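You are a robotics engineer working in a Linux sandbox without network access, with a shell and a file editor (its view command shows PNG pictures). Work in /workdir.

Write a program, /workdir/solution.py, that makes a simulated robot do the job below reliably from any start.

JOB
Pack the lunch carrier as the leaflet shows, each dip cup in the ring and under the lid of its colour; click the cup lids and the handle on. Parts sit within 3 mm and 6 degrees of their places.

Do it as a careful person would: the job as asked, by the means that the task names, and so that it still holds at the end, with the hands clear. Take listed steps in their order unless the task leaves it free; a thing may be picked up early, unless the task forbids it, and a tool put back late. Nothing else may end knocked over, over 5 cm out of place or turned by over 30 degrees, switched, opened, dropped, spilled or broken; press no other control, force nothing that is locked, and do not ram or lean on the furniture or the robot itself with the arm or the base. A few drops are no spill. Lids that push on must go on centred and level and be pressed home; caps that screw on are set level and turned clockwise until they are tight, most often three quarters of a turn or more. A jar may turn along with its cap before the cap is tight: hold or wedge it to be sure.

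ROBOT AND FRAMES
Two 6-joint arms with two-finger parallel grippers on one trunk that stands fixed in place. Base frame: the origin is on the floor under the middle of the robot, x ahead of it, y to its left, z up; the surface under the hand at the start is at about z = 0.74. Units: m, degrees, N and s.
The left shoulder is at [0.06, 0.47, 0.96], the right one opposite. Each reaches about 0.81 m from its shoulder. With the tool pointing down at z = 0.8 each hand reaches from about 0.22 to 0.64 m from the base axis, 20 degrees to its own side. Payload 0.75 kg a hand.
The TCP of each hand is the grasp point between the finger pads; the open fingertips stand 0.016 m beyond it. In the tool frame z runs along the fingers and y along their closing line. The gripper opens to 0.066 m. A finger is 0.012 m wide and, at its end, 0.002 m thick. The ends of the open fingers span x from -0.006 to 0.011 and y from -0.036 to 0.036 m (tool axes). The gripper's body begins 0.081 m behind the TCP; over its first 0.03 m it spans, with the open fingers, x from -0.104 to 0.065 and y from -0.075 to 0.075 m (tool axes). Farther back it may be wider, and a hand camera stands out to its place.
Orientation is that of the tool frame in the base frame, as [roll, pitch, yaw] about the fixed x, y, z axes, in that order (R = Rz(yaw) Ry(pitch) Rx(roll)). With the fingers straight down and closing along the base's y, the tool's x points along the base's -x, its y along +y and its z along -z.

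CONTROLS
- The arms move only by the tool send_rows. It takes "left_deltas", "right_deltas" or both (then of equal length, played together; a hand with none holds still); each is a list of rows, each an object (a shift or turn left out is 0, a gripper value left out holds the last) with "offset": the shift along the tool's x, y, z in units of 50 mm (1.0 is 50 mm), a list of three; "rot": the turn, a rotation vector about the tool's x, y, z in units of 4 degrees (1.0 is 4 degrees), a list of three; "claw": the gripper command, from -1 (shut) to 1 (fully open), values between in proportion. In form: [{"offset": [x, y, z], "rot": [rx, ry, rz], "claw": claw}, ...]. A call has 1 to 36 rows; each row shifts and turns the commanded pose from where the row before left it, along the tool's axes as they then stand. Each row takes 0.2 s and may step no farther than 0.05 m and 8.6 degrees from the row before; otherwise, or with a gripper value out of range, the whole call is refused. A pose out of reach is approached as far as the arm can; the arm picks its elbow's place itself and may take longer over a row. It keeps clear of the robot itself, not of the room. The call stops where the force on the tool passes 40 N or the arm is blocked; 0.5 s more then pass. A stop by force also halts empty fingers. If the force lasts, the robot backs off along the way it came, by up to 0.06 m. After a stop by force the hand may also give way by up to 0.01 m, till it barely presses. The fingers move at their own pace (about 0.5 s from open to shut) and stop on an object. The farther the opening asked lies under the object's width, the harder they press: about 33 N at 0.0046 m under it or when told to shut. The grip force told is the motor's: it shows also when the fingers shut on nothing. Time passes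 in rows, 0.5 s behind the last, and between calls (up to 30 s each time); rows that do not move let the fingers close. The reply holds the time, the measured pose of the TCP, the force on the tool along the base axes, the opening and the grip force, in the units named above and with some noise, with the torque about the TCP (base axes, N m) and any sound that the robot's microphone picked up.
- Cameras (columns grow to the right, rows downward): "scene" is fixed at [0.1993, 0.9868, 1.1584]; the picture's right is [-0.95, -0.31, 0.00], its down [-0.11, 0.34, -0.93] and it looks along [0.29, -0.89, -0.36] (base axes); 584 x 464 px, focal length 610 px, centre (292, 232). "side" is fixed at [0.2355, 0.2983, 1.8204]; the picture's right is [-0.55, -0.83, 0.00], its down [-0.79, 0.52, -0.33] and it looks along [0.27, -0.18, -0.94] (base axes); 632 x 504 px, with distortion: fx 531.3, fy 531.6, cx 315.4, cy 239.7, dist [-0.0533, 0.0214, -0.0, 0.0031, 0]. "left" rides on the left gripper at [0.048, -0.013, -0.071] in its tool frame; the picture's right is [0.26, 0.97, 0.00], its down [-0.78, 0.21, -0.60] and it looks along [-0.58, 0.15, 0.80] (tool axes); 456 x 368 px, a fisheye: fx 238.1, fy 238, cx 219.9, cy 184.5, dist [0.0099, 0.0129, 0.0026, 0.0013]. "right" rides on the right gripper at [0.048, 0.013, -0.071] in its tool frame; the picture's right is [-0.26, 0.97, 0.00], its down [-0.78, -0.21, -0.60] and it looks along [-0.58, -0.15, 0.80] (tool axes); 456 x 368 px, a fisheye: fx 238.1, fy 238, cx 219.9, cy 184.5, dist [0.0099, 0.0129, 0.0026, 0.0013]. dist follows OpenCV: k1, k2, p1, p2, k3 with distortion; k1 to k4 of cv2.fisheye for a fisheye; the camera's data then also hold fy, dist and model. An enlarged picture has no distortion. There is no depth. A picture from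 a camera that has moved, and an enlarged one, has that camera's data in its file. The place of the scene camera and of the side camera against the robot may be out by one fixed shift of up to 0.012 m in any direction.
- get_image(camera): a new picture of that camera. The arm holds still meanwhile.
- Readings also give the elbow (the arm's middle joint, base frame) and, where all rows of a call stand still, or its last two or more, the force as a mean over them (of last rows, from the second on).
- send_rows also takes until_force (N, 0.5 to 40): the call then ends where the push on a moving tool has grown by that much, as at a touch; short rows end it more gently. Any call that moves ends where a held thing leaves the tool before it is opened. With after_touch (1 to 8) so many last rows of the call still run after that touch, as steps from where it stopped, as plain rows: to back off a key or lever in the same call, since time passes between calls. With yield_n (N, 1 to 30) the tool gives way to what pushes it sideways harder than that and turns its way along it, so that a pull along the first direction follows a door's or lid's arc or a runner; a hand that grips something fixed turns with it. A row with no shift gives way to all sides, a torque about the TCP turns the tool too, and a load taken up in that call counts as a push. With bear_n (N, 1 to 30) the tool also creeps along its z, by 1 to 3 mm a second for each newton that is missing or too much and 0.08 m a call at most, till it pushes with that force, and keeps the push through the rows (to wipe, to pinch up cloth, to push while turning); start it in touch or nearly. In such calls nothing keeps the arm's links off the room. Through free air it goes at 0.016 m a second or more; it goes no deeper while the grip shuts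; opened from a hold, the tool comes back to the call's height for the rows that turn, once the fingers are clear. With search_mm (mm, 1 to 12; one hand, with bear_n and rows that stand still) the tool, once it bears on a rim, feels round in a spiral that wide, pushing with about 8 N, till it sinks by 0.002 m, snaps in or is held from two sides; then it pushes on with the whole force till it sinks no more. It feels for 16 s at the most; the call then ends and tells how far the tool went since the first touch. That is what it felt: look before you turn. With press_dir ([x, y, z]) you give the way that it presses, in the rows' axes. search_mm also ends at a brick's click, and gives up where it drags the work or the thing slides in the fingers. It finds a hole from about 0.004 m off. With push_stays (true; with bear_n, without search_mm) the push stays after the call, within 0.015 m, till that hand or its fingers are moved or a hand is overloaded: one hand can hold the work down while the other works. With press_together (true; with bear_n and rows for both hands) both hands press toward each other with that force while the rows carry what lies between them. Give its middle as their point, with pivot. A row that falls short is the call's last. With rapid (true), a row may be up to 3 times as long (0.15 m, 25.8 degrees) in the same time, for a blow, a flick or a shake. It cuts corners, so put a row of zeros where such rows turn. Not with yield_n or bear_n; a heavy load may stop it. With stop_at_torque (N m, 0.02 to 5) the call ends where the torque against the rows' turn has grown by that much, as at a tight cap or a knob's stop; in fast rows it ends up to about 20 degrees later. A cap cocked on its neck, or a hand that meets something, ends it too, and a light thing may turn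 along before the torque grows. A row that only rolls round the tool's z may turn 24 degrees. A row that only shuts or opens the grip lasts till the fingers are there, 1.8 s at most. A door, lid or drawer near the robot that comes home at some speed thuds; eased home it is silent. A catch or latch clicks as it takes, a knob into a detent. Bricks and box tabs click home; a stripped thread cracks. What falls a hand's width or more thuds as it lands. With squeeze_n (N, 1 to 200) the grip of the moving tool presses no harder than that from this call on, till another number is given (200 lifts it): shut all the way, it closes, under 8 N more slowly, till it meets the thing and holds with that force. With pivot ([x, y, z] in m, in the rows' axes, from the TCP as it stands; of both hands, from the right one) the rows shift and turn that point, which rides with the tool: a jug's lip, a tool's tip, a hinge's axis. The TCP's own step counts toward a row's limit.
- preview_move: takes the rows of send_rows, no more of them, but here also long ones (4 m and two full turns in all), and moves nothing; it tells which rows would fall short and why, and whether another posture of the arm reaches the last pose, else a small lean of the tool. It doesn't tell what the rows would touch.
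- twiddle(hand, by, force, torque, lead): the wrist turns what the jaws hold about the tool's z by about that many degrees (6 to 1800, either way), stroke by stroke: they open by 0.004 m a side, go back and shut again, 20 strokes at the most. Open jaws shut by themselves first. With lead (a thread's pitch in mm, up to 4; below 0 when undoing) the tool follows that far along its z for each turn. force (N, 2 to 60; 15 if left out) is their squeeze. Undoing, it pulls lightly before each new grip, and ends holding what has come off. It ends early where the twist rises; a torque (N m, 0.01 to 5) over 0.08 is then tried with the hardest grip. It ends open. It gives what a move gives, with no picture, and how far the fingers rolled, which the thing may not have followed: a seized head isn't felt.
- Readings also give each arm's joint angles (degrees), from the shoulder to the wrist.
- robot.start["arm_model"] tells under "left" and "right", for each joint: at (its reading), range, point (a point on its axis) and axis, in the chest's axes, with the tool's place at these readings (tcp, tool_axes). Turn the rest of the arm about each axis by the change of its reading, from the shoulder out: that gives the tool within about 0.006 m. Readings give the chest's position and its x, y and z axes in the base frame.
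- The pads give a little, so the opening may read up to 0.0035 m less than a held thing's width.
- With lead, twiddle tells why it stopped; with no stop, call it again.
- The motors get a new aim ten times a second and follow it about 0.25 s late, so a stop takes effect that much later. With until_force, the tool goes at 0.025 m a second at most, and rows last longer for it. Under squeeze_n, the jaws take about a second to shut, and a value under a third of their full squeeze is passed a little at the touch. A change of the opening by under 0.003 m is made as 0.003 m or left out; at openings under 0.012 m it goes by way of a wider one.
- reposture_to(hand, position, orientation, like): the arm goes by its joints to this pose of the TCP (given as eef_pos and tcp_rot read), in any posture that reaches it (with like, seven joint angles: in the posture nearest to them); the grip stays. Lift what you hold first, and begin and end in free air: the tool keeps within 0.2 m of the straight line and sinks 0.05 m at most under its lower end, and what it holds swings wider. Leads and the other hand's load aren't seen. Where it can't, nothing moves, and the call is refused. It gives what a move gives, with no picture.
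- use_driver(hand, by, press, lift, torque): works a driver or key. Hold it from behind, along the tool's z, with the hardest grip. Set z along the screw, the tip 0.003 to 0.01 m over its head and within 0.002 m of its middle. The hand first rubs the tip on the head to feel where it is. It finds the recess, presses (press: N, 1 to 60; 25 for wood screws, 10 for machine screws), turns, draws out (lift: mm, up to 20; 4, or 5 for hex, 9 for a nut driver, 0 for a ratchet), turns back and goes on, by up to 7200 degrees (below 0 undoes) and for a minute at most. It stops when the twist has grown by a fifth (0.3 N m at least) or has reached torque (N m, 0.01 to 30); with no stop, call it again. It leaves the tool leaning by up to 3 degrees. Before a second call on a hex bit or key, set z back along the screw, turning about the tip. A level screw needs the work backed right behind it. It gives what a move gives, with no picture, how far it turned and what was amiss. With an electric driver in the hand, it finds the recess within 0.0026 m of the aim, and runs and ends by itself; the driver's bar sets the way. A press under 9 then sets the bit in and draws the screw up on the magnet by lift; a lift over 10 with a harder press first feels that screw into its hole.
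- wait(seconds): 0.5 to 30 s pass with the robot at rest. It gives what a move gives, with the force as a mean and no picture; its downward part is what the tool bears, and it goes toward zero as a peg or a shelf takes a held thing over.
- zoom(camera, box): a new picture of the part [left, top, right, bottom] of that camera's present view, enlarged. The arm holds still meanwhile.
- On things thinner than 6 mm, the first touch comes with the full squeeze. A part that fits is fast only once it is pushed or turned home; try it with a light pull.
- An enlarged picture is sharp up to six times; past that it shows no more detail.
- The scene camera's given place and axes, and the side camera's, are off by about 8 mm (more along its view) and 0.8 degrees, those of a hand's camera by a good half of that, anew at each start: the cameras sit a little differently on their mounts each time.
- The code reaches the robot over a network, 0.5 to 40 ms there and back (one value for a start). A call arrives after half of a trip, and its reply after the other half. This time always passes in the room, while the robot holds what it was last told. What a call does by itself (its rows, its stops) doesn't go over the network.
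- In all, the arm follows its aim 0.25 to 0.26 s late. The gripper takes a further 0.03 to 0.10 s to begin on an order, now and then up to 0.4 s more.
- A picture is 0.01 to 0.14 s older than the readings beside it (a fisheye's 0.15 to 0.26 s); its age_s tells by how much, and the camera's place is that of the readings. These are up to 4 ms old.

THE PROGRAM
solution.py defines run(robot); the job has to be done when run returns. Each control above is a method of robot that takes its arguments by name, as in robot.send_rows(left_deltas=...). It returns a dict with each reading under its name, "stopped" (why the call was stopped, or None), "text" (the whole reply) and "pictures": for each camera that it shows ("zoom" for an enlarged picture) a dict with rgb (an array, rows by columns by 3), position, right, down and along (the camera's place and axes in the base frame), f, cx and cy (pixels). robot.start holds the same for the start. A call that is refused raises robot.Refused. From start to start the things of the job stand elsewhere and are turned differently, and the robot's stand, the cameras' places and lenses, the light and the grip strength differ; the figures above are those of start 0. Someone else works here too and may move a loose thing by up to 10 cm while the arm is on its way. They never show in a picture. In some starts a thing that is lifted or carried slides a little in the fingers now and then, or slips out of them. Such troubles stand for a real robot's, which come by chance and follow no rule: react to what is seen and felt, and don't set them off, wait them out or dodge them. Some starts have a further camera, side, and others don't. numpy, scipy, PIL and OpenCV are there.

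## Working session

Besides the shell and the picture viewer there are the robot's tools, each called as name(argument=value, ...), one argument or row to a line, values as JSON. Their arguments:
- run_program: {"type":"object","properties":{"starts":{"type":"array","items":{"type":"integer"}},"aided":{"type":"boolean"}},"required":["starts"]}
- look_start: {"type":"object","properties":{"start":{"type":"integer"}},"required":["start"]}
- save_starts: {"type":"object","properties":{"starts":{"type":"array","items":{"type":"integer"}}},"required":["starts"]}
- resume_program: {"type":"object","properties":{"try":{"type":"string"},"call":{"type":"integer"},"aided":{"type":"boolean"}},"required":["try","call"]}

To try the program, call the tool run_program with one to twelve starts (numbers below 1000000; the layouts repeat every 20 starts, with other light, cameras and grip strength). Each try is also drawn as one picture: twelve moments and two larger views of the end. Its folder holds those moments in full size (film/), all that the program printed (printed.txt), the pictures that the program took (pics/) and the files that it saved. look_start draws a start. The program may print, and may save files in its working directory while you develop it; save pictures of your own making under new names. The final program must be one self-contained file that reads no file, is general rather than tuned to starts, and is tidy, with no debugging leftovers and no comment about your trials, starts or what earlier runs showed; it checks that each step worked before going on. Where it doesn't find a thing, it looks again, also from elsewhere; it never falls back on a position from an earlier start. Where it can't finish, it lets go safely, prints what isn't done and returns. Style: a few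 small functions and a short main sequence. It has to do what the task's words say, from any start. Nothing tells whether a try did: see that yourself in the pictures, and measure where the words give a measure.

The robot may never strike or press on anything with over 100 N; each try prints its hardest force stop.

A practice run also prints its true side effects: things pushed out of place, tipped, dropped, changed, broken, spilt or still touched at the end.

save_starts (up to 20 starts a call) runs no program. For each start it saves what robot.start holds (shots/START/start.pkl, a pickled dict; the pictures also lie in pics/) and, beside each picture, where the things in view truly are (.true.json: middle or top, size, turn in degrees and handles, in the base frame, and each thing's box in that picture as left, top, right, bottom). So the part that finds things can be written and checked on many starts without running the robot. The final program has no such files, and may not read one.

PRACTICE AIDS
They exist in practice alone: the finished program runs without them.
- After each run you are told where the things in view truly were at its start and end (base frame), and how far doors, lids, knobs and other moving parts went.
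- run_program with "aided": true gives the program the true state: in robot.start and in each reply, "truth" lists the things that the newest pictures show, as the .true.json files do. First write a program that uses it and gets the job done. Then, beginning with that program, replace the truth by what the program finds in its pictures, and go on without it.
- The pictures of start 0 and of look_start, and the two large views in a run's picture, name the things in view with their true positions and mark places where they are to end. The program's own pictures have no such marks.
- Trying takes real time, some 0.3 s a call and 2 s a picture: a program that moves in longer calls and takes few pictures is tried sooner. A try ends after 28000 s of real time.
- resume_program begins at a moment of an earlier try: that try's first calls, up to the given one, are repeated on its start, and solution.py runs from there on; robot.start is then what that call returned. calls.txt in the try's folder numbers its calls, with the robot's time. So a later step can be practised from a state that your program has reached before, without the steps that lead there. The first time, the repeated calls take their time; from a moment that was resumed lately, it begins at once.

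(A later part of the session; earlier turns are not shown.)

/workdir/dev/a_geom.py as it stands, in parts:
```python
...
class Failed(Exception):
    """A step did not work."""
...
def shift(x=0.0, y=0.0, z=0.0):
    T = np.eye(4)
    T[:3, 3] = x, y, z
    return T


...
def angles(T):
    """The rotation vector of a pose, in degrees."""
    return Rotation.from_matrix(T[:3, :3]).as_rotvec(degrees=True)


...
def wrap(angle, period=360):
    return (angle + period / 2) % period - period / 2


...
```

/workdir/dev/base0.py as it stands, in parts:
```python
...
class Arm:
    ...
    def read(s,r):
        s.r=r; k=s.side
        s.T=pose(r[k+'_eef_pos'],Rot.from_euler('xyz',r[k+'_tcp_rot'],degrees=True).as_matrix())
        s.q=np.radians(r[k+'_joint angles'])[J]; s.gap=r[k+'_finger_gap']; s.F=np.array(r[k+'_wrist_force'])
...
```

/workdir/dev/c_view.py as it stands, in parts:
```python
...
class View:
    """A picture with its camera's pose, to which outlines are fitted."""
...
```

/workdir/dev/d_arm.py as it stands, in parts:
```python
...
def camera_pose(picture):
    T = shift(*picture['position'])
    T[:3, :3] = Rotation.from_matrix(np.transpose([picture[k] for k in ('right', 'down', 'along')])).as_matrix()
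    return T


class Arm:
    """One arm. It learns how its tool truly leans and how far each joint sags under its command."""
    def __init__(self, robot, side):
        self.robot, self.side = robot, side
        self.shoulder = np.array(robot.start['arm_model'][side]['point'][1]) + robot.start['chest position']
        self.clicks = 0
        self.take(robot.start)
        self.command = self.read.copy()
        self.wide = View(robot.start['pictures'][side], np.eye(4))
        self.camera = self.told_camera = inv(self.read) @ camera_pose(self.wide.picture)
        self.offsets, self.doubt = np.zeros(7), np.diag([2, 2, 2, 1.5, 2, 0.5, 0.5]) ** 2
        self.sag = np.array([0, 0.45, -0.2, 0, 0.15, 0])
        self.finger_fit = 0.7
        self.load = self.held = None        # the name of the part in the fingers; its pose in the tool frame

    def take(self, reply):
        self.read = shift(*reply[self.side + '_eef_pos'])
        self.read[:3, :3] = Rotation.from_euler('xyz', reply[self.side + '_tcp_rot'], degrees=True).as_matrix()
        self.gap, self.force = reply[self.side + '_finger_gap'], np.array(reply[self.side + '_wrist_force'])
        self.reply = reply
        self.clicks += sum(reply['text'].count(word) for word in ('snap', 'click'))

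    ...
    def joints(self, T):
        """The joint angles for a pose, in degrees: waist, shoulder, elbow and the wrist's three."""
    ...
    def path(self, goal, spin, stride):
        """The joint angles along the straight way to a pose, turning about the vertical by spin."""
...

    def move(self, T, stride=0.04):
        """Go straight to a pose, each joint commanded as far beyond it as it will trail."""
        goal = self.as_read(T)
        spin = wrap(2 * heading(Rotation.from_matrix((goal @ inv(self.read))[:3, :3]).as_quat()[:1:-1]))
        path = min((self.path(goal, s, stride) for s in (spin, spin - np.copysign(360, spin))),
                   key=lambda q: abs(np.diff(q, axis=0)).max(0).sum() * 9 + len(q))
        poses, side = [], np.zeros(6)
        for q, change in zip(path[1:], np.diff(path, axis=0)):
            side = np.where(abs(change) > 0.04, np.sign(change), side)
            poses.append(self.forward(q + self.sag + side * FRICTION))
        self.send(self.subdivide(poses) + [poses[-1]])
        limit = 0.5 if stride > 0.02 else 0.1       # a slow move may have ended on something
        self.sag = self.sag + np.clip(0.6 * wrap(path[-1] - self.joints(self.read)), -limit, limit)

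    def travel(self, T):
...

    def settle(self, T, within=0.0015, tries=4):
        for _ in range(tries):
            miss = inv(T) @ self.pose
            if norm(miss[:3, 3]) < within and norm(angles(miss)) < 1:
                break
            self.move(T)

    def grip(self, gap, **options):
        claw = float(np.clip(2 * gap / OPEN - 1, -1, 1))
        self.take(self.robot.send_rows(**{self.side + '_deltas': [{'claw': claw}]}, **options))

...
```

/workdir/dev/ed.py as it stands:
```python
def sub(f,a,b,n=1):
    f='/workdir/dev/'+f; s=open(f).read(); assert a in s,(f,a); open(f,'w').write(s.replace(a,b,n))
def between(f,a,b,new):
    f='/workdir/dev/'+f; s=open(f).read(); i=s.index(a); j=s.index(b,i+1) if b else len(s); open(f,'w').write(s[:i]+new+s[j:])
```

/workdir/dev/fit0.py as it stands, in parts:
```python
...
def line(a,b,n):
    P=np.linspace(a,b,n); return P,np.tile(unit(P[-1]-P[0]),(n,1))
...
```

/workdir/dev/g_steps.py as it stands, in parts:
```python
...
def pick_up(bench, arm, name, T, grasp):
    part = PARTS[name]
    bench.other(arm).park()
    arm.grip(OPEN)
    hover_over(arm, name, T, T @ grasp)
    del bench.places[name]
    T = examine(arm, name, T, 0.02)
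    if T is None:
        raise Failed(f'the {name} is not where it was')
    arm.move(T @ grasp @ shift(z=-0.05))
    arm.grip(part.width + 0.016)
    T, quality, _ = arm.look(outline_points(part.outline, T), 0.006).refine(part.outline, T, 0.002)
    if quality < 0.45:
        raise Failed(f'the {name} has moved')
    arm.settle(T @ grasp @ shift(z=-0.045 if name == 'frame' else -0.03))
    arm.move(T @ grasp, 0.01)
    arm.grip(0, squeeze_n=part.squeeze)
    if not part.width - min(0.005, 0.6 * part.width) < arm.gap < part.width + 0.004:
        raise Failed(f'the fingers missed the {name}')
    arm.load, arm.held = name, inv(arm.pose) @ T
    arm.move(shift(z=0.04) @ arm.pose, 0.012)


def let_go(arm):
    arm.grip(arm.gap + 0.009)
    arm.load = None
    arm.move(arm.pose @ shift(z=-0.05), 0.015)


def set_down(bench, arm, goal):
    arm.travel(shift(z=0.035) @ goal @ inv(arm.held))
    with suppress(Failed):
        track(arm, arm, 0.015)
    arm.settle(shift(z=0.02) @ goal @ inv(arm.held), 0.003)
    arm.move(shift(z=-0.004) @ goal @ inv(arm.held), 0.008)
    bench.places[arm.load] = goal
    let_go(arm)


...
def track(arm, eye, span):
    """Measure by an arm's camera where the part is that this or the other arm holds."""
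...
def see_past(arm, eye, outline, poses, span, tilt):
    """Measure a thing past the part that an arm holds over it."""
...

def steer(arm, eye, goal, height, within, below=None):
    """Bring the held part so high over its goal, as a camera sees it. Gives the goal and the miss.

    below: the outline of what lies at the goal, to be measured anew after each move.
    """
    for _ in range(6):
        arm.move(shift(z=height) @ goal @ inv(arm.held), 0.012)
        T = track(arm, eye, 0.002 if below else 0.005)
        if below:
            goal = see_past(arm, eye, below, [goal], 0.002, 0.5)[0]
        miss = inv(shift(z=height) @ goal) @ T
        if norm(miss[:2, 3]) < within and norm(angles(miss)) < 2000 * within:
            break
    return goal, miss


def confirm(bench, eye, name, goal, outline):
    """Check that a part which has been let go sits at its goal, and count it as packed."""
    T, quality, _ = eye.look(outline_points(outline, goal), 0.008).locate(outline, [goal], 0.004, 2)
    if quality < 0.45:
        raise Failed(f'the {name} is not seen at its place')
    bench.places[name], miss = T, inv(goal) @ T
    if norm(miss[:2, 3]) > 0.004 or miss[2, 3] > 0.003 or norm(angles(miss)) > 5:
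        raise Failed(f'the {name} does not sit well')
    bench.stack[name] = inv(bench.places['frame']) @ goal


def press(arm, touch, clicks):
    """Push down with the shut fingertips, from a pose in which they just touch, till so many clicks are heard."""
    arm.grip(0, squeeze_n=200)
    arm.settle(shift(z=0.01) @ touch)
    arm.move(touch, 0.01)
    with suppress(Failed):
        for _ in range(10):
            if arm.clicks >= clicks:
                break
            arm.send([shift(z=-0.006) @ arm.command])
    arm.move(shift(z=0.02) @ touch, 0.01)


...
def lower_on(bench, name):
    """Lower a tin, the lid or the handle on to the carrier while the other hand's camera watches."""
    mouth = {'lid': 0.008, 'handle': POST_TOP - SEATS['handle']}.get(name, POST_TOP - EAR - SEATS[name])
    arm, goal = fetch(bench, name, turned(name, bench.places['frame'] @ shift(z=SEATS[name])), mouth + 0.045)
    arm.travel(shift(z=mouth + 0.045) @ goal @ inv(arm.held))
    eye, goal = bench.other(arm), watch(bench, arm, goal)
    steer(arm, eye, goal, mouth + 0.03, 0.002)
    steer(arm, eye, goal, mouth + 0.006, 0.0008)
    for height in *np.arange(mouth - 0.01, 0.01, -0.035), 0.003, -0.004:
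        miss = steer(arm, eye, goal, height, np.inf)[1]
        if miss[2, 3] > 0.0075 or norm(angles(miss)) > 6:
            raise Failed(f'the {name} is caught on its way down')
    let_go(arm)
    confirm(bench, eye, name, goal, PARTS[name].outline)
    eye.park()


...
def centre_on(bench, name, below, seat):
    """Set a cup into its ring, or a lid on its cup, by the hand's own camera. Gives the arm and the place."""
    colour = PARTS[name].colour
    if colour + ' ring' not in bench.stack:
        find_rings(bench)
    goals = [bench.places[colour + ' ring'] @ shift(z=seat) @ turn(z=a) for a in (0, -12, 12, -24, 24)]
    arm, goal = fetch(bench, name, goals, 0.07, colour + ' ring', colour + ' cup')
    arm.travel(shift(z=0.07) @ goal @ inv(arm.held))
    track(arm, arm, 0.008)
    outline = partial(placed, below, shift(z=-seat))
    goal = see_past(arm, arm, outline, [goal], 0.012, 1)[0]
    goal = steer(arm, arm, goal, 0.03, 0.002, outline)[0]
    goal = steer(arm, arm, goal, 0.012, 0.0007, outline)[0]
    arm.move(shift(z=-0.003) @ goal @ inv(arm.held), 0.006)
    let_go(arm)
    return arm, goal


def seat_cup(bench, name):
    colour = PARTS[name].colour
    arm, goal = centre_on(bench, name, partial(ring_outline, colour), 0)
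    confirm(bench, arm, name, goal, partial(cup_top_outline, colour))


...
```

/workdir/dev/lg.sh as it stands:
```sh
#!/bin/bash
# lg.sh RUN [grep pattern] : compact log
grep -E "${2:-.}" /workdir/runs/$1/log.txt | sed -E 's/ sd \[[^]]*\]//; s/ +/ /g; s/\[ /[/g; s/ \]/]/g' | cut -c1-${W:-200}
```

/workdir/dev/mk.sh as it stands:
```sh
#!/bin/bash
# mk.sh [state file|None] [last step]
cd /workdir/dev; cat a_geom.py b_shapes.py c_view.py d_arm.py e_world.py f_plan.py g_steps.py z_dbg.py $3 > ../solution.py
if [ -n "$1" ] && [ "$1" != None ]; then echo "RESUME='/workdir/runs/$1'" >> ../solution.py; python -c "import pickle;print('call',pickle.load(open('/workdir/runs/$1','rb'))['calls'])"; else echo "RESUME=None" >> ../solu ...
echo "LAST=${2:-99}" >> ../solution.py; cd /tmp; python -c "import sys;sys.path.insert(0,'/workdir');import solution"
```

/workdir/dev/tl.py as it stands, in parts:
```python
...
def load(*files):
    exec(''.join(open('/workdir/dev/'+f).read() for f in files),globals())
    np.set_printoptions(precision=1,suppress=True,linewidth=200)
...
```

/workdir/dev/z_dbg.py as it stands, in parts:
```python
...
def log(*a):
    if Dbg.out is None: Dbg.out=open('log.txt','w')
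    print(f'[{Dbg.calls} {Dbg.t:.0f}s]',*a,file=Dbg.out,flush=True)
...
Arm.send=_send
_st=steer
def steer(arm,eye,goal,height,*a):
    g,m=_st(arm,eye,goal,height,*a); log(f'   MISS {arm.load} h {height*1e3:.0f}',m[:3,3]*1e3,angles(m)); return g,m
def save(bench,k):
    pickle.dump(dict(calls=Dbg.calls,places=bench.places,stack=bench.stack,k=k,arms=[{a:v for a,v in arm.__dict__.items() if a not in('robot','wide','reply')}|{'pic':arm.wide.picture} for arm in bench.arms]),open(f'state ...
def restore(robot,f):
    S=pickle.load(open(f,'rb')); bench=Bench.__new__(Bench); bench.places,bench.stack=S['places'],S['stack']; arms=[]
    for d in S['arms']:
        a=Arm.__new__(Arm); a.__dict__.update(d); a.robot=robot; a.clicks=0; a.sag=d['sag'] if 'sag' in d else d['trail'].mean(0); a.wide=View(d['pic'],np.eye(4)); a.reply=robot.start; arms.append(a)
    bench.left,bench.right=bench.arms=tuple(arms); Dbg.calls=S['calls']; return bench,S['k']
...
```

View /tmp/m.png

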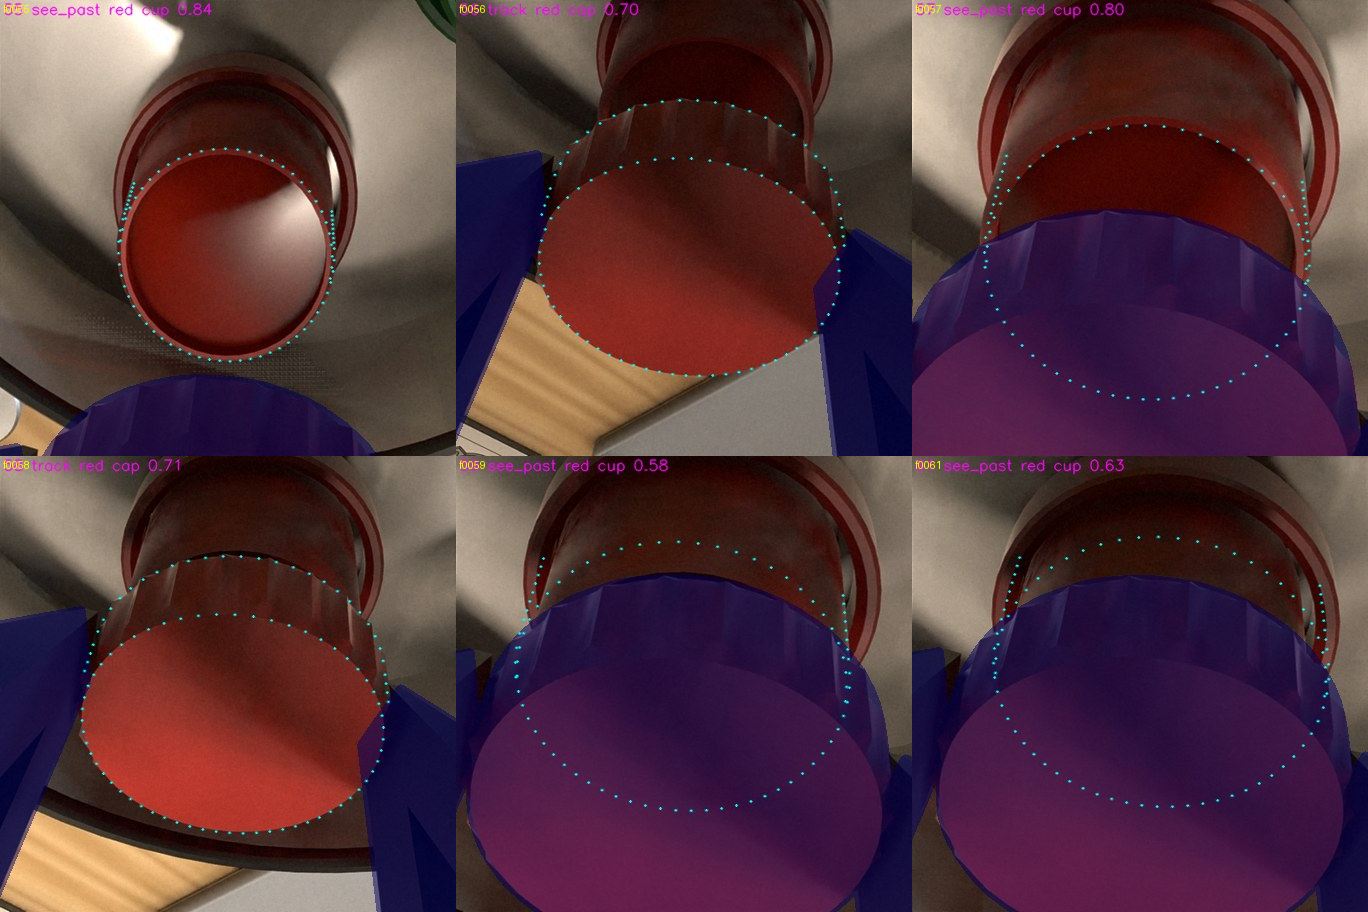

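```bash
cd /workdir/dev; cat > /tmp/c1.py <<'E'
exec(open('/workdir/dev/tl.py').read()); load('a_geom.py','b_shapes.py','c_view.py','d_arm.py')
np.set_printoptions(precision=2)
for side in 'left','right':
  A=[]
  for s in range(40):
    try: S=pickle.load(open(f'/workdir/shots/{s}/start.pkl','rb'))
    except Exception as e: continue
    R=shift(*S[side+'_eef_pos']); R[:3,:3]=Rotation.from_euler('xyz',S[side+'_tcp_rot'],degrees=True).as_matrix()
    M=inv(R)@camera_pose(S['pictures'][side]); A.append(np.r_[M[:3,3]*1e3,angles(M)])
  A=np.array(A); print(side,len(A)); print(A[:8]); print(A.mean(0),A.std(0))
print({k:v for k,v in S.items() if k not in('pictures',)})
E
python /tmp/c1.py; grep -n "zoom" ../runs/018_start0/calls.txt | head -3
```

```text
left 40
[[ 48.04 -13.69 -70.32 -31.17 -24.11  72.53]
 [ 49.29 -12.77 -69.8  -31.05 -24.01  72.46]
 [ 48.89 -12.29 -70.37 -31.14 -23.94  72.46]
 [ 48.09 -12.36 -70.3  -31.03 -24.02  72.49]
 [ 48.67 -12.46 -70.68 -31.13 -23.98  72.4 ]
 [ 47.61 -12.66 -70.32 -31.05 -23.93  72.42]
 [ 47.19 -13.02 -70.36 -31.15 -24.07  72.39]
 [ 47.67 -13.39 -70.27 -31.11 -24.    72.42]]
[ 48.14 -12.79 -70.35 -31.14 -23.98  72.45] [0.8  0.5  0.41 0.05 0.06 0.05]
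right 40
[[ 48.18  12.64 -71.3  -25.73 -33.44 100.9 ]
 [ 47.97  13.09 -71.26 -25.6  -33.45 100.82]
 [ 47.9   12.63 -71.23 -25.74 -33.39 100.74]
 [ 48.    12.76 -71.2  -25.55 -33.51 100.86]
 [ 47.87  12.76 -71.09 -25.7  -33.39 100.75]
 [ 47.95  12.85 -71.37 -25.57 -33.27 100.7 ]
 [ 47.84  12.99 -70.71 -25.69 -33.48 100.76]
 [ 47.77  12.94 -71.41 -25.68 -33.36 100.82]]
[ 48.1   12.79 -71.25 -25.67 -33.38 100.8 ] [0.29 0.17 0.28 0.05 0.08 0.06]
{'stopped': None, 'text': 't: 0.0\nleft_eef_pos: [0.3448, 0.2361, 1.0105]\nleft_tcp_rot: [179.6, -0.4, 179.9]\nleft_wrist_force: [0.1, -1.1, 0.5]\nleft_ft_torque: [-0.04, -0.06, -0.03]\nleft_finger_gap: 0.0661\nleft_gripper_force: 0.1\nleft_joint angles: [39.4, 2.8, 0.0, 96.0, 0.0, 81.7, 39.2]\nleft_elbow: [0.1167, 0.423, 1.2571]\nright_eef_pos: [0.2822, -0.0676, 1.0772]\nright_tcp_rot: [-179.3, -0.2, 180.0]\nright_wrist_force: [-0.6, -0.2, 0.0]\nright_ft_torque: [0.02, 0.0, 0.02]\nright_finger_gap: 0.0661\nright_gripper_force: 0.0\nright_joint angles: [61.1, 22.2, 0.0, 55.9, -0.1, 102.6, 61.1]\nright_elbow: [0.1409, -0.3221, 1.215]\nchest position: [0.0, -0.0001, 0.96]\nchest axes: [[1.0, 0.0004, 0.0], [-0.0004, 1.0, 0.0], [0.0, 0.0, 1.0]]', 't': 0.0, 'left_eef_pos': [0.3448, 0.2361, 1.0105], 'left_tcp_rot': [179.6, -0.4, 179.9], 'left_wrist_force': [0.1, -1.1, 0.5], 'left_ft_torque': [-0.04, -0.06, -0.03], 'left_finger_gap': 0.0661, 'left_gripper_force': 0.1, 'left_joint angles': [39.4, 2.8, 0.0, 96.0, 0.0, 81.7, 39.2], 'left_elbow': [0.1167, 0.423, 1.2571], 'right_eef_pos': [0.2822, -0.0676, 1.0772], 'right_tcp_rot': [-179.3, -0.2, 180.0], 'right_wrist_force': [-0.6, -0.2, 0.0], 'right_ft_torque': [0.02, 0.0, 0.02], 'right_finger_gap': 0.0661, 'right_gripper_force': 0.0, 'right_joint angles': [61.1, 22.2, 0.0, 55.9, -0.1, 102.6, 61.1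], 'right_elbow': [0.1409, -0.3221, 1.215], 'chest position': [0.0, -0.0001, 0.96], 'chest axes': [[1.0, 0.0004, 0.0], [-0.0004, 1.0, 0.0], [0.0, 0.0, 1.0]], 'arm_model': {'left': {'at': [39.37, 2.84, 0.0, 96.04, 0.02, 81.73, 39.19], 'range': [[-175.0, 175.0], [-104.0, 70.0], [0.0, 0.0], [2.0, 178.0], [-175.0, 175.0], [-105.0, 126.0], [-175.0, 175.0]], 'point': [[0.06, 0.47, -0.048], [0.06, 0.47, 0.0], [0.06, 0.47, 0.0], [0.1175, 0.4228, 0.2967], [0.2702, 0.2975, 0.2658], [0.3466, 0.2348, 0.2504], [0.3457, 0.2355, 0.1456]], 'axis': [[0.0, 0.0, -1.0], [0.6343, 0.7731, 0.0], [0.0, 0.0, 0.0], [0.6343, 0.7731, 0.0], [-0.7638, 0.6267, 0.1544], [0.6343, 0.7731, -0.0004], [0.0085, -0.0064, 0.9999]], 'slides': [False, False, False, False, False, False, False], 'tcp': [0.345, 0.2361, 0.0506], 'tool_axes': [[-1.0, 0.0023, 0.0077], [0.0023, 1.0, 0.0064], [-0.0077, 0.0064, -0.9999]]}, 'right': {'at': [61.15, 22.21, 0.0, 55.92, -0.09, 102.58, 61.11], 'range': [[-175.0, 175.0], [-104.0, 70.0], [0.0, 0.0], [2.0, 178.0], [-175.0, 175.0], [-105.0, 126.0], [-175.0, 175.0]], 'point': [[0.06, -0.47, -0.0481], [0.06, -0.47, 0.0], [0.06, -0.47, 0.0], [0.1413, -0.3224, 0.2552], [0.2358, -0.151, 0.2964], [0.283, -0.0652, 0.3169], [0.2825, -0.0665, 0.2122]], 'axis': [[0.0, 0.0, 1.0], [-0.8759, 0.4826, 0.0], [0.0, 0.0, 0.0], [-0.8759, 0.4826, 0.0], [0.4722, 0.8571, 0.2056], [-0.8757, 0.4829, -0.0016], [-0.0046, -0.0116, -0.9999]], 'slides': [False, False, False, False, False, False, False], 'tcp': [0.2822, -0.0676, 0.1172], 'tool_axes': [[-1.0, 0.0005, 0.0038], [0.0005, 0.9999, -0.0116], [-0.0038, -0.0116, -0.9999]]}}}
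3:3 4.0 s zoom
5:5 4.5 s zoom
6:6 5.5 s zoom
```

```bash
cd /workdir/dev; cat > /tmp/e.py <<'E'
import sys; sys.path.insert(0,'/workdir/dev')
from ed import *
between('d_arm.py','        self.clicks = 0\n','        self.offsets, self.doubt','''        self.clicks, self.bias = 0, 0
        self.take(robot.start)
        self.wide = View(robot.start['pictures'][side], np.eye(4))
        self.camera = self.told_camera = inv(self.read) @ camera_pose(self.wide.picture)
        self.camera[:3, 3] = 0.0481, np.copysign(0.0128, self.camera[1, 3]), -0.071
        self.command = camera_pose(self.wide.picture) @ inv(self.camera)
        self.bias = self.read[:3, 3] - self.command[:3, 3]      # between a move's readings and a picture's
        self.take(robot.start)
''')
sub('d_arm.py',"self.read = shift(*reply[self.side + '_eef_pos'])","self.read = shift(*np.subtract(reply[self.side + '_eef_pos'], self.bias))")
between('g_steps.py','def steer','def confirm','''def steer(arm, eye, goal, height, within):
    """Bring the held part so high over its goal, as a camera sees it. Gives the miss."""
    for _ in range(6):
        arm.move(shift(z=height) @ goal @ inv(arm.held), 0.012)
        miss = inv(shift(z=height) @ goal) @ track(arm, eye, 0.002 if eye is arm else 0.005)
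        if norm(miss[:2, 3]) < within and norm(angles(miss)) < 2000 * within:
            break
    return miss


''')
sub('g_steps.py',"np.inf)[1]","np.inf)")
sub('g_steps.py','''    goal = steer(arm, arm, goal, 0.03, 0.002, outline)[0]
    goal = steer(arm, arm, goal, 0.012, 0.0007, outline)[0]
''','''    steer(arm, arm, goal, 0.03, 0.002)
    goal = see_past(arm, arm, outline, [goal], 0.002, 0.5)[0]
    steer(arm, arm, goal, 0.012, 0.0007)
''')
sub('z_dbg.py',"g,m=_st(arm,eye,goal,height,*a); log(f'   MISS {arm.load} h {height*1e3:.0f}',m[:3,3]*1e3,angles(m)); return g,m","m=_st(arm,eye,goal,height,*a); log(f'   MISS {arm.load} h {height*1e3:.0f}',m[:3,3]*1e3,angles(m)); return m")
sub('z_dbg.py',"a.clicks=0; a.sag=d['sag'] if 'sag' in d else d['trail'].mean(0);","a.clicks=0; a.bias=d.get('bias',0);")
E
python /tmp/e.py
./mk.sh 018_start0/state8.pkl
```

```text
call 388
```

resume_program(
  try="018_start0",
  call=388,
  aided=true,
)

```text
start 0: the program ran to its end; ended at 603 s after 79 calls; force stops 0; side effects: none; picture: runs/019_start0/film.png
truly, at the start (base frame, m): carrier frame middle [0.491, 0.145, 0.824], turned -113.0 degrees; blue rice tin middle [0.45, 0.48, 0.769], turned -90.0 degrees; red adobo tin middle [0.61, 0.48, 0.769], turned -90.0 degrees; yellow dip tin middle [0.433, -0.064, 0.769], turned 90.0 degrees; red dip cup middle [0.631, 0.297, 0.757], turned 140.0 degrees; yellow dip cup middle [0.386, 0.337, 0.757], turned 89.0 degrees; green dip cup middle [0.558, 0.357, 0.757], turned 140.0 degrees; carrier lid middle [0.595, -0.09, 0.759], turned 1.0 degrees; red cup lid middle [0.453, 0.353, 0.749], turned 71.0 degrees; yellow cup lid middle [0.6, -0.322, 0.745], turned 6.0 degrees; green cup lid middle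 [0.673, -0.237, 0.749], turned -16.0 degrees; carrier handle middle [0.475, -0.24, 0.775], turned 0.0 degrees; carrier lid tray middle [0.53, -0.14, 0.748], turned -90.0 degrees; rice and adobo tray middle [0.53, 0.43, 0.746], turned -90.0 degrees
truly, at the end (base frame, m): carrier frame middle [0.396, 0.094, 0.824], turned 1.0 degrees; blue rice tin middle [0.396, 0.093, 0.772], turned -179.0 degrees; red adobo tin middle [0.397, 0.094, 0.817], turned -179.0 degrees; yellow dip tin middle [0.396, 0.093, 0.862], turned -179.0 degrees; red dip cup middle [0.426, 0.11, 0.858], turned -98.0 degrees; yellow dip cup middle [0.397, 0.058, 0.858], turned -13.0 degrees; green dip cup middle [0.366, 0.109, 0.858], turned -54.0 degrees; carrier lid middle [0.595, -0.089, 0.759], turned 1.0 degrees; red cup lid middle [0.426, 0.11, 0.871], turned 118.0 degrees; yellow cup lid middle [0.4, 0.055, 0.875], turned -71.0 degrees; green cup lid middle [0.531, 0.551, 0.749], turned -15.0 degrees; carrier handle middle [0.475, -0.24, 0.775], turned 0.0 degrees; carrier lid tray middle [0.53, -0.139, 0.748], turned -90.0 degrees; rice and adobo tray middle [0.532, 0.429, 0.746], turned -90.0 degrees; lunch carrier leaflet middle [0.823, 0.131, 0.873], turned -91.0 degrees
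step 9 Failed('the yellow cap does not sit well')
```

```bash
cd /workdir/dev; ./lg.sh 019_start0 | sed -n '/track<centre_on red/,/STEP 9/p' | cut -c1-190;  ./lg.sh 019_start0 | sed -n '/track<centre_on yellow/,/ERROR/p' | cut -c1-190
```

```text
[408 546s] fit#3 track<centre_on red cap q 0.74 [425.5 118.5 933.5] yaw 31.1 lean [-0.6 0.1] moved [0.4 -0.2 0.] | true [425. 113. 940.] yaw 117.0 tilt 0 foot [0.934, 0.945]
[409 546s] fit#4 see_past<centre_on red cup q 0.83 [425.9 116.3 864.6] yaw 30.9 lean [-0.4 -0.2] moved [1.9 -1. -0.6] | true [425. 110. 858.] yaw -99.0 tilt 0 foot [0.845, 0.872]
[410 548s] move l steer to [426.6 116.3 912.7] miss [2.1 -0.9 3.2] 0.5deg q [12. 76. -80.] F [3.1 -3.7 4.8] gap 38.7
[411 548s] fit#5 track<steer red cap q 0.67 [427.3 115.3 897.8] yaw 31.2 lean [-0.4 0.2] moved [-0.8 -0.1 0.] | true [426. 109. 904.] yaw 117.0 tilt 0 foot [0.898, 0.909]
[411 548s] MISS red cap h 30 [0.7 -1.6 3.2] [-0.2 -0.3 0.3]
[412 548s] fit#6 see_past<centre_on red cup q 0.81 [426.3 116.8 865.6] yaw 30.9 lean [-0.3 -0.2] moved [0.4 0.5 1.] | true [425. 110. 858.] yaw -99.0 tilt 0 foot [0.845, 0.872]
[413 550s] move l steer to [427.1 116.8 895.6] miss [1.1 -1.4 2.5] 0.4deg q [12. 73. -81.] F [1.9 -3.4 4.9] gap 38.7
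[414 550s] fit#7 track<steer red cap q 0.69 [426.8 115.4 880.5] yaw 31.1 lean [-0.2 0.2] moved [-0.6 0.1 0.5] | true [426. 109. 886.] yaw 117.0 tilt 0 foot [0.88, 0.892]
[415 551s] move l steer to [427.3 117. 895.2] miss [0.9 -1.1 1.8] 0.4deg q [12. 73. -81.] F [2.8 -4.3 4.1] gap 38.7
[416 551s] fit#8 track<steer red cap q 0.70 [426.7 115.7 879.5] yaw 31.1 lean [-0. 0.1] moved [-0.6 0.1 0.1] | true [426. 110. 885.] yaw 117.0 tilt 0 foot [0.879, 0.891]
[417 552s] move l steer to [427.4 117. 895.1] miss [0.8 -0.7 0.9] 0.3deg q [12. 73. -81.] F [0.4 0.2 3.3] gap 38.7
[418 552s] fit#9 track<steer red cap q 0.69 [426.4 115.9 878.6] yaw 30.7 lean [-0.2 -0.1] moved [-0.7 -0.1 0.1] | true [426. 110. 884.] yaw 117.0 tilt 0 foot [0.878, 0.889]
[419 553s] move l steer to [427.4 117. 895.1] miss [0.1 0.1 -0.5] 0.3deg q [12. 74. -81.] F [-4.6 2.9 1.7] gap 38.7
[420 553s] fit#10 track<steer red cap q 0.72 [425.8 116.9 877.4] yaw 30.7 lean [-0.4 -0.3] moved [-0.6 0. 0.3] | true [425. 111. 883.] yaw 117.0 tilt 0 foot [0.877, 0.888]
[420 553s] MISS red cap h 12 [-0.3 0.4 -0.2] [0.2 0. -0.2]
[421 555s] move l centre_on to [427.4 117.1 880.1] miss [1.4 -1.2 3.1] 0.3deg q [12. 72. -81.] F [6.1 -7.7 13.9] gap 38.7
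[422 556s] grip l (0.0477,) gap 47.7 force 0.1
[423 558s] move l let_go to [419.6 110. 932.3] miss [-0. 0.8 -1.9] 0.6deg q [11. 80. -81.] F [-0.5 2.4 -7.5] gap 47.7
[424 558s] fit#11 confirm<cap_cup red cap q 0.68 [425.7 115.5 866.5] yaw 30.9 lean [-0.1 -0.3] moved [-0.5 -0.6 1.2] | true [425. 110. 872.] yaw 118.0 tilt 0 foot [0.866, 0.877]
[425 559s] grip l (0,) gap 0.0 force 23.4
[426 560s] move l press to [426.4 115.7 904.3] miss [-0.6 -0.5 2.6] 0.3deg q [9. 75. -79.] F [3.2 -3.6 5.3] gap 0.0
[427 561s] move l press to [426.4 115.7 904.3] miss [0. 0.7 0.1] 0.1deg q [9. 75. -79.] F [-12. 12.8 -2.8] gap 0.0
[428 562s] move l press to [426.4 115.7 894.3] miss [1.1 -0.1 1.] 0.4deg q [9. 74. -79.] F [2.8 -3.1 4.3] gap 0.0
[429 563s] PRESS [1.6 -0.5 -0.7] [-0.4 -0.6 -0.2] F [5.5 -6.9 13.9] | true [426. 109. 871.] yaw 118.0 tilt 2 foot [0.865, 0.878]
[430 564s] SOUND heard 'snap'
[430 564s] HEARD heard: snap
[430 564s] PRESS [1.8 -0.8 -1.9] [-0.4 -0.7 -0.2] F [3.3 -5.4 19.6] | true [426. 109. 870.] yaw 118.0 tilt 2 foot [0.864, 0.877]
[431 565s] move l press to [426.4 115.7 914.3] miss [-1.2 0.8 -3.9] 0.4deg q [9. 77. -79.] F [-0.8 1.5 -6.6] gap 0.0
[431 565s] STEP 9 cap_cup ('yellow cap',) cpu 3
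[447 589s] fit#14 track<centre_on yellow cap q 0.77 [401. 65. 935.4] yaw -88.6 lean [-0.8 0.5] moved [0.1 -0.8 -1.2] | true [399. 62. 941.] yaw -70.0 tilt 1 foot [0.935, 0.947]
[448 589s] fit#15 see_past<centre_on yellow cup q 0.79 [399.4 59.9 862.1] yaw -89.1 lean [-0.8 -0.4] moved [-0. -3.5 -4.3] | true [397. 58. 858.] yaw -13.0 tilt 0 foot [0.845, 0.872]
[449 591s] move l steer to [399.2 61.1 910.2] miss [0.6 -0.8 -0.3] 0.5deg q [-9. 69. 45.] F [3.5 -3.2 4.4] gap 38.1
[450 591s] fit#16 track<steer yellow cap q 0.75 [401.3 58.9 891.8] yaw -89.0 lean [-0.7 -0.1] moved [1.2 -0.1 0.1] | true [399. 55. 898.] yaw -70.0 tilt 1 foot [0.892, 0.903]
[451 592s] move l steer to [399.3 60.8 909.9] miss [-2.5 0.7 -0.4] 0.5deg q [-9. 70. 45.] F [-5. 5.7 -5.9] gap 38.1
[452 592s] fit#17 track<steer yellow cap q 0.75 [398. 60.3 891.5] yaw -89.1 lean [-1.3 -0.8] moved [1.1 -0.4 -0.2] | true [396. 57. 897.] yaw -70.0 tilt 1 foot [0.891, 0.903]
[452 592s] MISS yellow cap h 30 [-0.3 -1.4 -0.6] [-0.4 0.5 -0.1]
[453 592s] fit#18 see_past<centre_on yellow cup q 0.84 [399.2 61.1 863.8] yaw -89.0 lean [-0.9 -0.5] moved [-0.2 1.2 1.7] | true [397. 58. 858.] yaw -13.0 tilt 0 foot [0.845, 0.872]
[454 594s] move l steer to [399.1 62.1 893.7] miss [0.9 -3. -0.3] 0.2deg q [-9. 68. 46.] F [2.8 -3.1 4.4] gap 38.1
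[455 594s] fit#19 track<steer yellow cap q 0.76 [401. 57.8 875.9] yaw -89.2 lean [-0.8 -0.3] moved [0.8 -0.3 0.4] | true [399. 54. 881.] yaw -70.0 tilt 1 foot [0.875, 0.887]
[456 595s] move l steer to [399.1 61.9 893.4] miss [1.9 -0.3 -2.5] 0.1deg q [-9. 67. 46.] F [12.4 -14.4 -0.3] gap 38.1
[457 595s] fit#20 track<steer yellow cap q 0.69 [402.1 60.3 873.3] yaw -89.0 lean [-1. -0.4] moved [1. -0.5 0.] | true [400. 57. 879.] yaw -70.0 tilt 1 foot [0.873, 0.885]
[458 596s] move l steer to [399.2 61.7 893.2] miss [0.9 -0.6 -3.1] 0.2deg q [-9. 67. 46.] F [13.5 -13.1 -1.2] gap 38.1
[459 596s] fit#21 track<steer yellow cap q 0.66 [401.2 60.2 872.3] yaw -88.8 lean [-1. -0.5] moved [1.1 -0.3 -0.4] | true [399. 57. 878.] yaw -70.0 tilt 1 foot [0.872, 0.884]
[460 597s] move l steer to [399.1 61.8 893.2] miss [-0. 0.5 -3.4] 0.3deg q [-9. 67. 46.] F [10.5 -11.3 -2.2] gap 38.1
[461 597s] fit#22 track<steer yellow cap q 0.68 [400.2 60.9 872.2] yaw -89.0 lean [-1.2 -0.6] moved [1.1 -0.8 -0.1] | true [398. 57. 878.] yaw -70.0 tilt 1 foot [0.872, 0.884]
[462 598s] move l steer to [399.1 61.8 893.3] miss [-0.7 0.2 -2.6] 0.4deg q [-9. 67. 46.] F [6.3 -6.4 -4.1] gap 38.1
[463 598s] fit#23 track<steer yellow cap q 0.68 [399.7 61. 873.] yaw -89.3 lean [-1.3 -0.4] moved [1.2 -0.4 -0.1] | true [398. 57. 879.] yaw -70.0 tilt 1 foot [0.873, 0.885]
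[463 598s] MISS yellow cap h 12 [0.1 0.5 -2.7] [0.1 0.4 -0.2]
[464 600s] move l centre_on to [399.1 61.9 878.4] miss [1.3 -2.7 10.5] 0.8deg q [-9. 66. 46.] F [2.7 -3.8 13.5] gap 38.1
[465 602s] grip l (0.0471,) gap 47.1 force 0.0
[466 603s] move l let_go to [399.9 69.4 937.9] miss [-0.2 0.1 -1.4] 0.4deg q [-9. 73. 45.] F [0.9 -0.6 -7.3] gap 47.1
[467 603s] fit#24 confirm<cap_cup yellow cap q 0.64 [401.2 59. 869.1] yaw -88.9 lean [-3.9 -4.9] moved [0.3 2.6 2.8] | true [400. 55. 875.] yaw -71.0 tilt 12 foot [0.864, 0.885]
[467 603s] ERROR Traceback (most recent call last):
```

```bash
cd /workdir/dev; cat > /tmp/e.py <<'E'
import sys; sys.path.insert(0,'/workdir/dev')
from ed import *
sub('d_arm.py','''    def move(self, T, stride=0.04):
        """Go straight to a pose, each joint commanded as far beyond it as it will trail."""
''','''    def move(self, T, stride=0.04, adapt=True):
        """Go straight to a pose, each joint commanded as far beyond it as it will trail.

        adapt: take what is missing at the end as sag; not for moves that may end on something.
        """
''')
sub('d_arm.py','''        limit = 0.5 if stride > 0.02 else 0.1       # a slow move may have ended on something
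        self.sag = self.sag + np.clip(0.6 * wrap(path[-1] - self.joints(self.read)), -limit, limit)
''','''        self.sag = self.sag + adapt * np.clip(0.65 * wrap(path[-1] - self.joints(self.read)), -0.5, 0.5)
''')
between('d_arm.py','    def settle','    def grip','')
sub('g_steps.py',"""    arm.settle(T @ grasp @ shift(z=-0.045 if name == 'frame' else -0.03))
    arm.move(T @ grasp, 0.01)
""","""    arm.move(T @ grasp @ shift(z=-0.04 if name == 'frame' else -0.025), 0.012)
    arm.move(T @ grasp, 0.01, adapt=False)
""")
sub('g_steps.py',"""    arm.settle(shift(z=0.02) @ goal @ inv(arm.held), 0.003)
    arm.move(shift(z=-0.004) @ goal @ inv(arm.held), 0.008)
""","""    arm.move(shift(z=0.018) @ goal @ inv(arm.held), 0.012)
    arm.move(shift(z=-0.004) @ goal @ inv(arm.held), 0.008, adapt=False)
""")
sub('g_steps.py',"""    arm.settle(shift(z=0.01) @ touch)
    arm.move(touch, 0.01)
""","""    arm.move(shift(z=0.02) @ touch)
    arm.move(shift(z=0.008) @ touch, 0.012)
    arm.move(touch, 0.01, adapt=False)
""")
between('g_steps.py','def steer','def confirm','''def descend(arm, eye, goal, height, adapt=False):
    """Lower the held part to so high over its goal. Gives the miss, as a camera sees it."""
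    arm.move(shift(z=height) @ goal @ inv(arm.held), 0.01, adapt)
    return inv(shift(z=height) @ goal) @ track(arm, eye, 0.002 if eye is arm else 0.005)


def steer(arm, eye, goal, height, within):
    """Descend till the part is in line. The joints go true only one way, so each try starts from above."""
    for attempt in range(6):
        if attempt:
            arm.move(shift(z=0.014) @ arm.pose, 0.012, adapt=False)
        miss = descend(arm, eye, goal, height, adapt=True)
        if norm(miss[:2, 3]) < within and norm(angles(miss)) < 1.5:
            break


''')
sub('g_steps.py',"steer(arm, eye, goal, mouth + 0.03, 0.002)","descend(arm, eye, goal, mouth + 0.025, adapt=True)")
sub('g_steps.py',"steer(arm, eye, goal, mouth + 0.006, 0.0008)","steer(arm, eye, goal, mouth + 0.006, 0.001)")
sub('g_steps.py',"steer(arm, eye, goal, height, np.inf)","descend(arm, eye, goal, height)")
between('g_steps.py','    steer(arm, arm, goal, 0.03, 0.002)','def seat_cup','''    descend(arm, arm, goal, 0.03, adapt=True)
    goal = see_past(arm, arm, outline, [goal], 0.002, 0.5)[0]
    for _ in range(4):
        steer(arm, arm, goal, 0.01, 0.0008)
        if descend(arm, arm, goal, -0.002)[2, 3] < 0.0055:
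            let_go(arm)
            return arm, goal
        arm.move(shift(z=0.02) @ arm.pose, 0.012, adapt=False)
    raise Failed(f'the {name} does not go down')


''')
between('z_dbg.py','_st=steer','def save','''_st=descend
def descend(arm,eye,goal,height,*a,**k):
    m=_st(arm,eye,goal,height,*a,**k); log(f'   MISS {arm.load} h {height*1e3:.0f}',m[:3,3]*1e3,angles(m)); return m
''')
E
python /tmp/e.py
./mk.sh
```

```text
(no output)
```

run_program(
  starts=[0,1],
  aided=true,
)

```text
start 0: the program ran to its end; ended at 578 s after 416 calls; force stops 0; side effects: none; picture: runs/020_start0/film.png
truly, at the start (base frame, m): carrier frame middle [0.491, 0.145, 0.824], turned -113.0 degrees; blue rice tin middle [0.45, 0.48, 0.769], turned -90.0 degrees; red adobo tin middle [0.61, 0.48, 0.769], turned -90.0 degrees; yellow dip tin middle [0.433, -0.064, 0.769], turned 90.0 degrees; red dip cup middle [0.631, 0.297, 0.757], turned 140.0 degrees; yellow dip cup middle [0.386, 0.337, 0.757], turned 89.0 degrees; green dip cup middle [0.558, 0.357, 0.757], turned 140.0 degrees; carrier lid middle [0.595, -0.09, 0.759], turned 1.0 degrees; red cup lid middle [0.453, 0.353, 0.749], turned 71.0 degrees; yellow cup lid middle [0.6, -0.322, 0.745], turned 6.0 degrees; green cup lid middle [0.673, -0.237, 0.749], turned -16.0 degrees; carrier handle middle [0.475, -0.24, 0.775], turned 0.0 degrees; carrier lid tray middle [0.53, -0.14, 0.748], turned -90.0 degrees; rice and adobo tray middle [0.53, 0.43, 0.746], turned -90.0 degrees
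truly, at the end (base frame, m): carrier frame middle [0.397, 0.093, 0.824], turned 1.0 degrees; blue rice tin middle [0.397, 0.093, 0.772], turned -179.0 degrees; red adobo tin middle [0.396, 0.094, 0.817], turned -179.0 degrees; yellow dip tin middle [0.397, 0.093, 0.862], turned 1.0 degrees; red dip cup middle [0.367, 0.076, 0.858], turned 65.0 degrees; yellow dip cup middle [0.396, 0.128, 0.858], turned -163.0 degrees; green dip cup middle [0.426, 0.077, 0.858], turned 126.0 degrees; carrier lid middle [0.595, -0.09, 0.759], turned 1.0 degrees; red cup lid middle [0.37, 0.077, 0.874], turned -65.0 degrees; yellow cup lid middle [0.512, 0.388, 0.749], turned 5.0 degrees; green cup lid middle [0.531, 0.551, 0.749], turned -15.0 degrees; carrier handle middle [0.475, -0.24, 0.775], turned 0.0 degrees; carrier lid tray middle [0.53, -0.14, 0.748], turned -90.0 degrees; rice and adobo tray middle [0.531, 0.43, 0.746], turned -90.0 degrees
step 8 Failed('the red cap does not sit well')

start 1: the program ran to its end; ended at 198 s after 109 calls; force stops 0; side effects: none; picture: runs/020_start1/film.png
truly, at the start (base frame, m): carrier frame middle [0.486, 0.112, 0.824], turned -5.0 degrees; blue rice tin middle [0.35, 0.43, 0.769], turned -90.0 degrees; red adobo tin middle [0.51, 0.43, 0.769], turned -90.0 degrees; yellow dip tin middle [0.333, -0.108, 0.769], turned -84.0 degrees; red dip cup middle [0.572, 0.309, 0.757], turned 117.0 degrees; yellow dip cup middle [0.322, 0.306, 0.757], turned -108.0 degrees; green dip cup middle [0.465, 0.285, 0.757], turned -90.0 degrees; carrier lid middle [0.508, -0.125, 0.759], turned 83.0 degrees; red cup lid middle [0.397, 0.285, 0.749], turned -90.0 degrees; yellow cup lid middle [0.426, -0.373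, 0.745], turned -71.0 degrees; green cup lid middle [0.543, -0.248, 0.749], turned -170.0 degrees; carrier handle middle [0.339, -0.294, 0.755], turned 118.0 degrees; carrier lid tray middle [0.43, -0.19, 0.748], turned -90.0 degrees; rice and adobo tray middle [0.43, 0.38, 0.746], turned -90.0 degrees
truly, at the end (base frame, m): carrier frame middle [0.486, 0.112, 0.824], turned -5.0 degrees; blue rice tin middle [0.35, 0.43, 0.769], turned -90.0 degrees; red adobo tin middle [0.51, 0.43, 0.769], turned -90.0 degrees; yellow dip tin middle [0.333, -0.108, 0.769], turned -84.0 degrees; red dip cup middle [0.572, 0.309, 0.757], turned 117.0 degrees; yellow dip cup middle [0.322, 0.306, 0.757], turned -108.0 degrees; green dip cup middle [0.465, 0.285, 0.757], turned -90.0 degrees; carrier lid middle [0.508, -0.125, 0.759], turned 84.0 degrees; red cup lid middle [0.397, 0.285, 0.749], turned -90.0 degrees; yellow cup lid middle [0.429, 0.344, 0.749], turned -59.0 degrees; green cup lid middle [0.252, 0.057, 0.745], turned -124.0 degrees; carrier handle middle [0.339, -0.294, 0.755], turned 118.0 degrees; carrier lid tray middle [0.43, -0.19, 0.748], turned -90.0 degrees; rice and adobo tray middle [0.43, 0.38, 0.746], turned -90.0 degrees
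step 1 Failed('the fingers missed the green cap')
```

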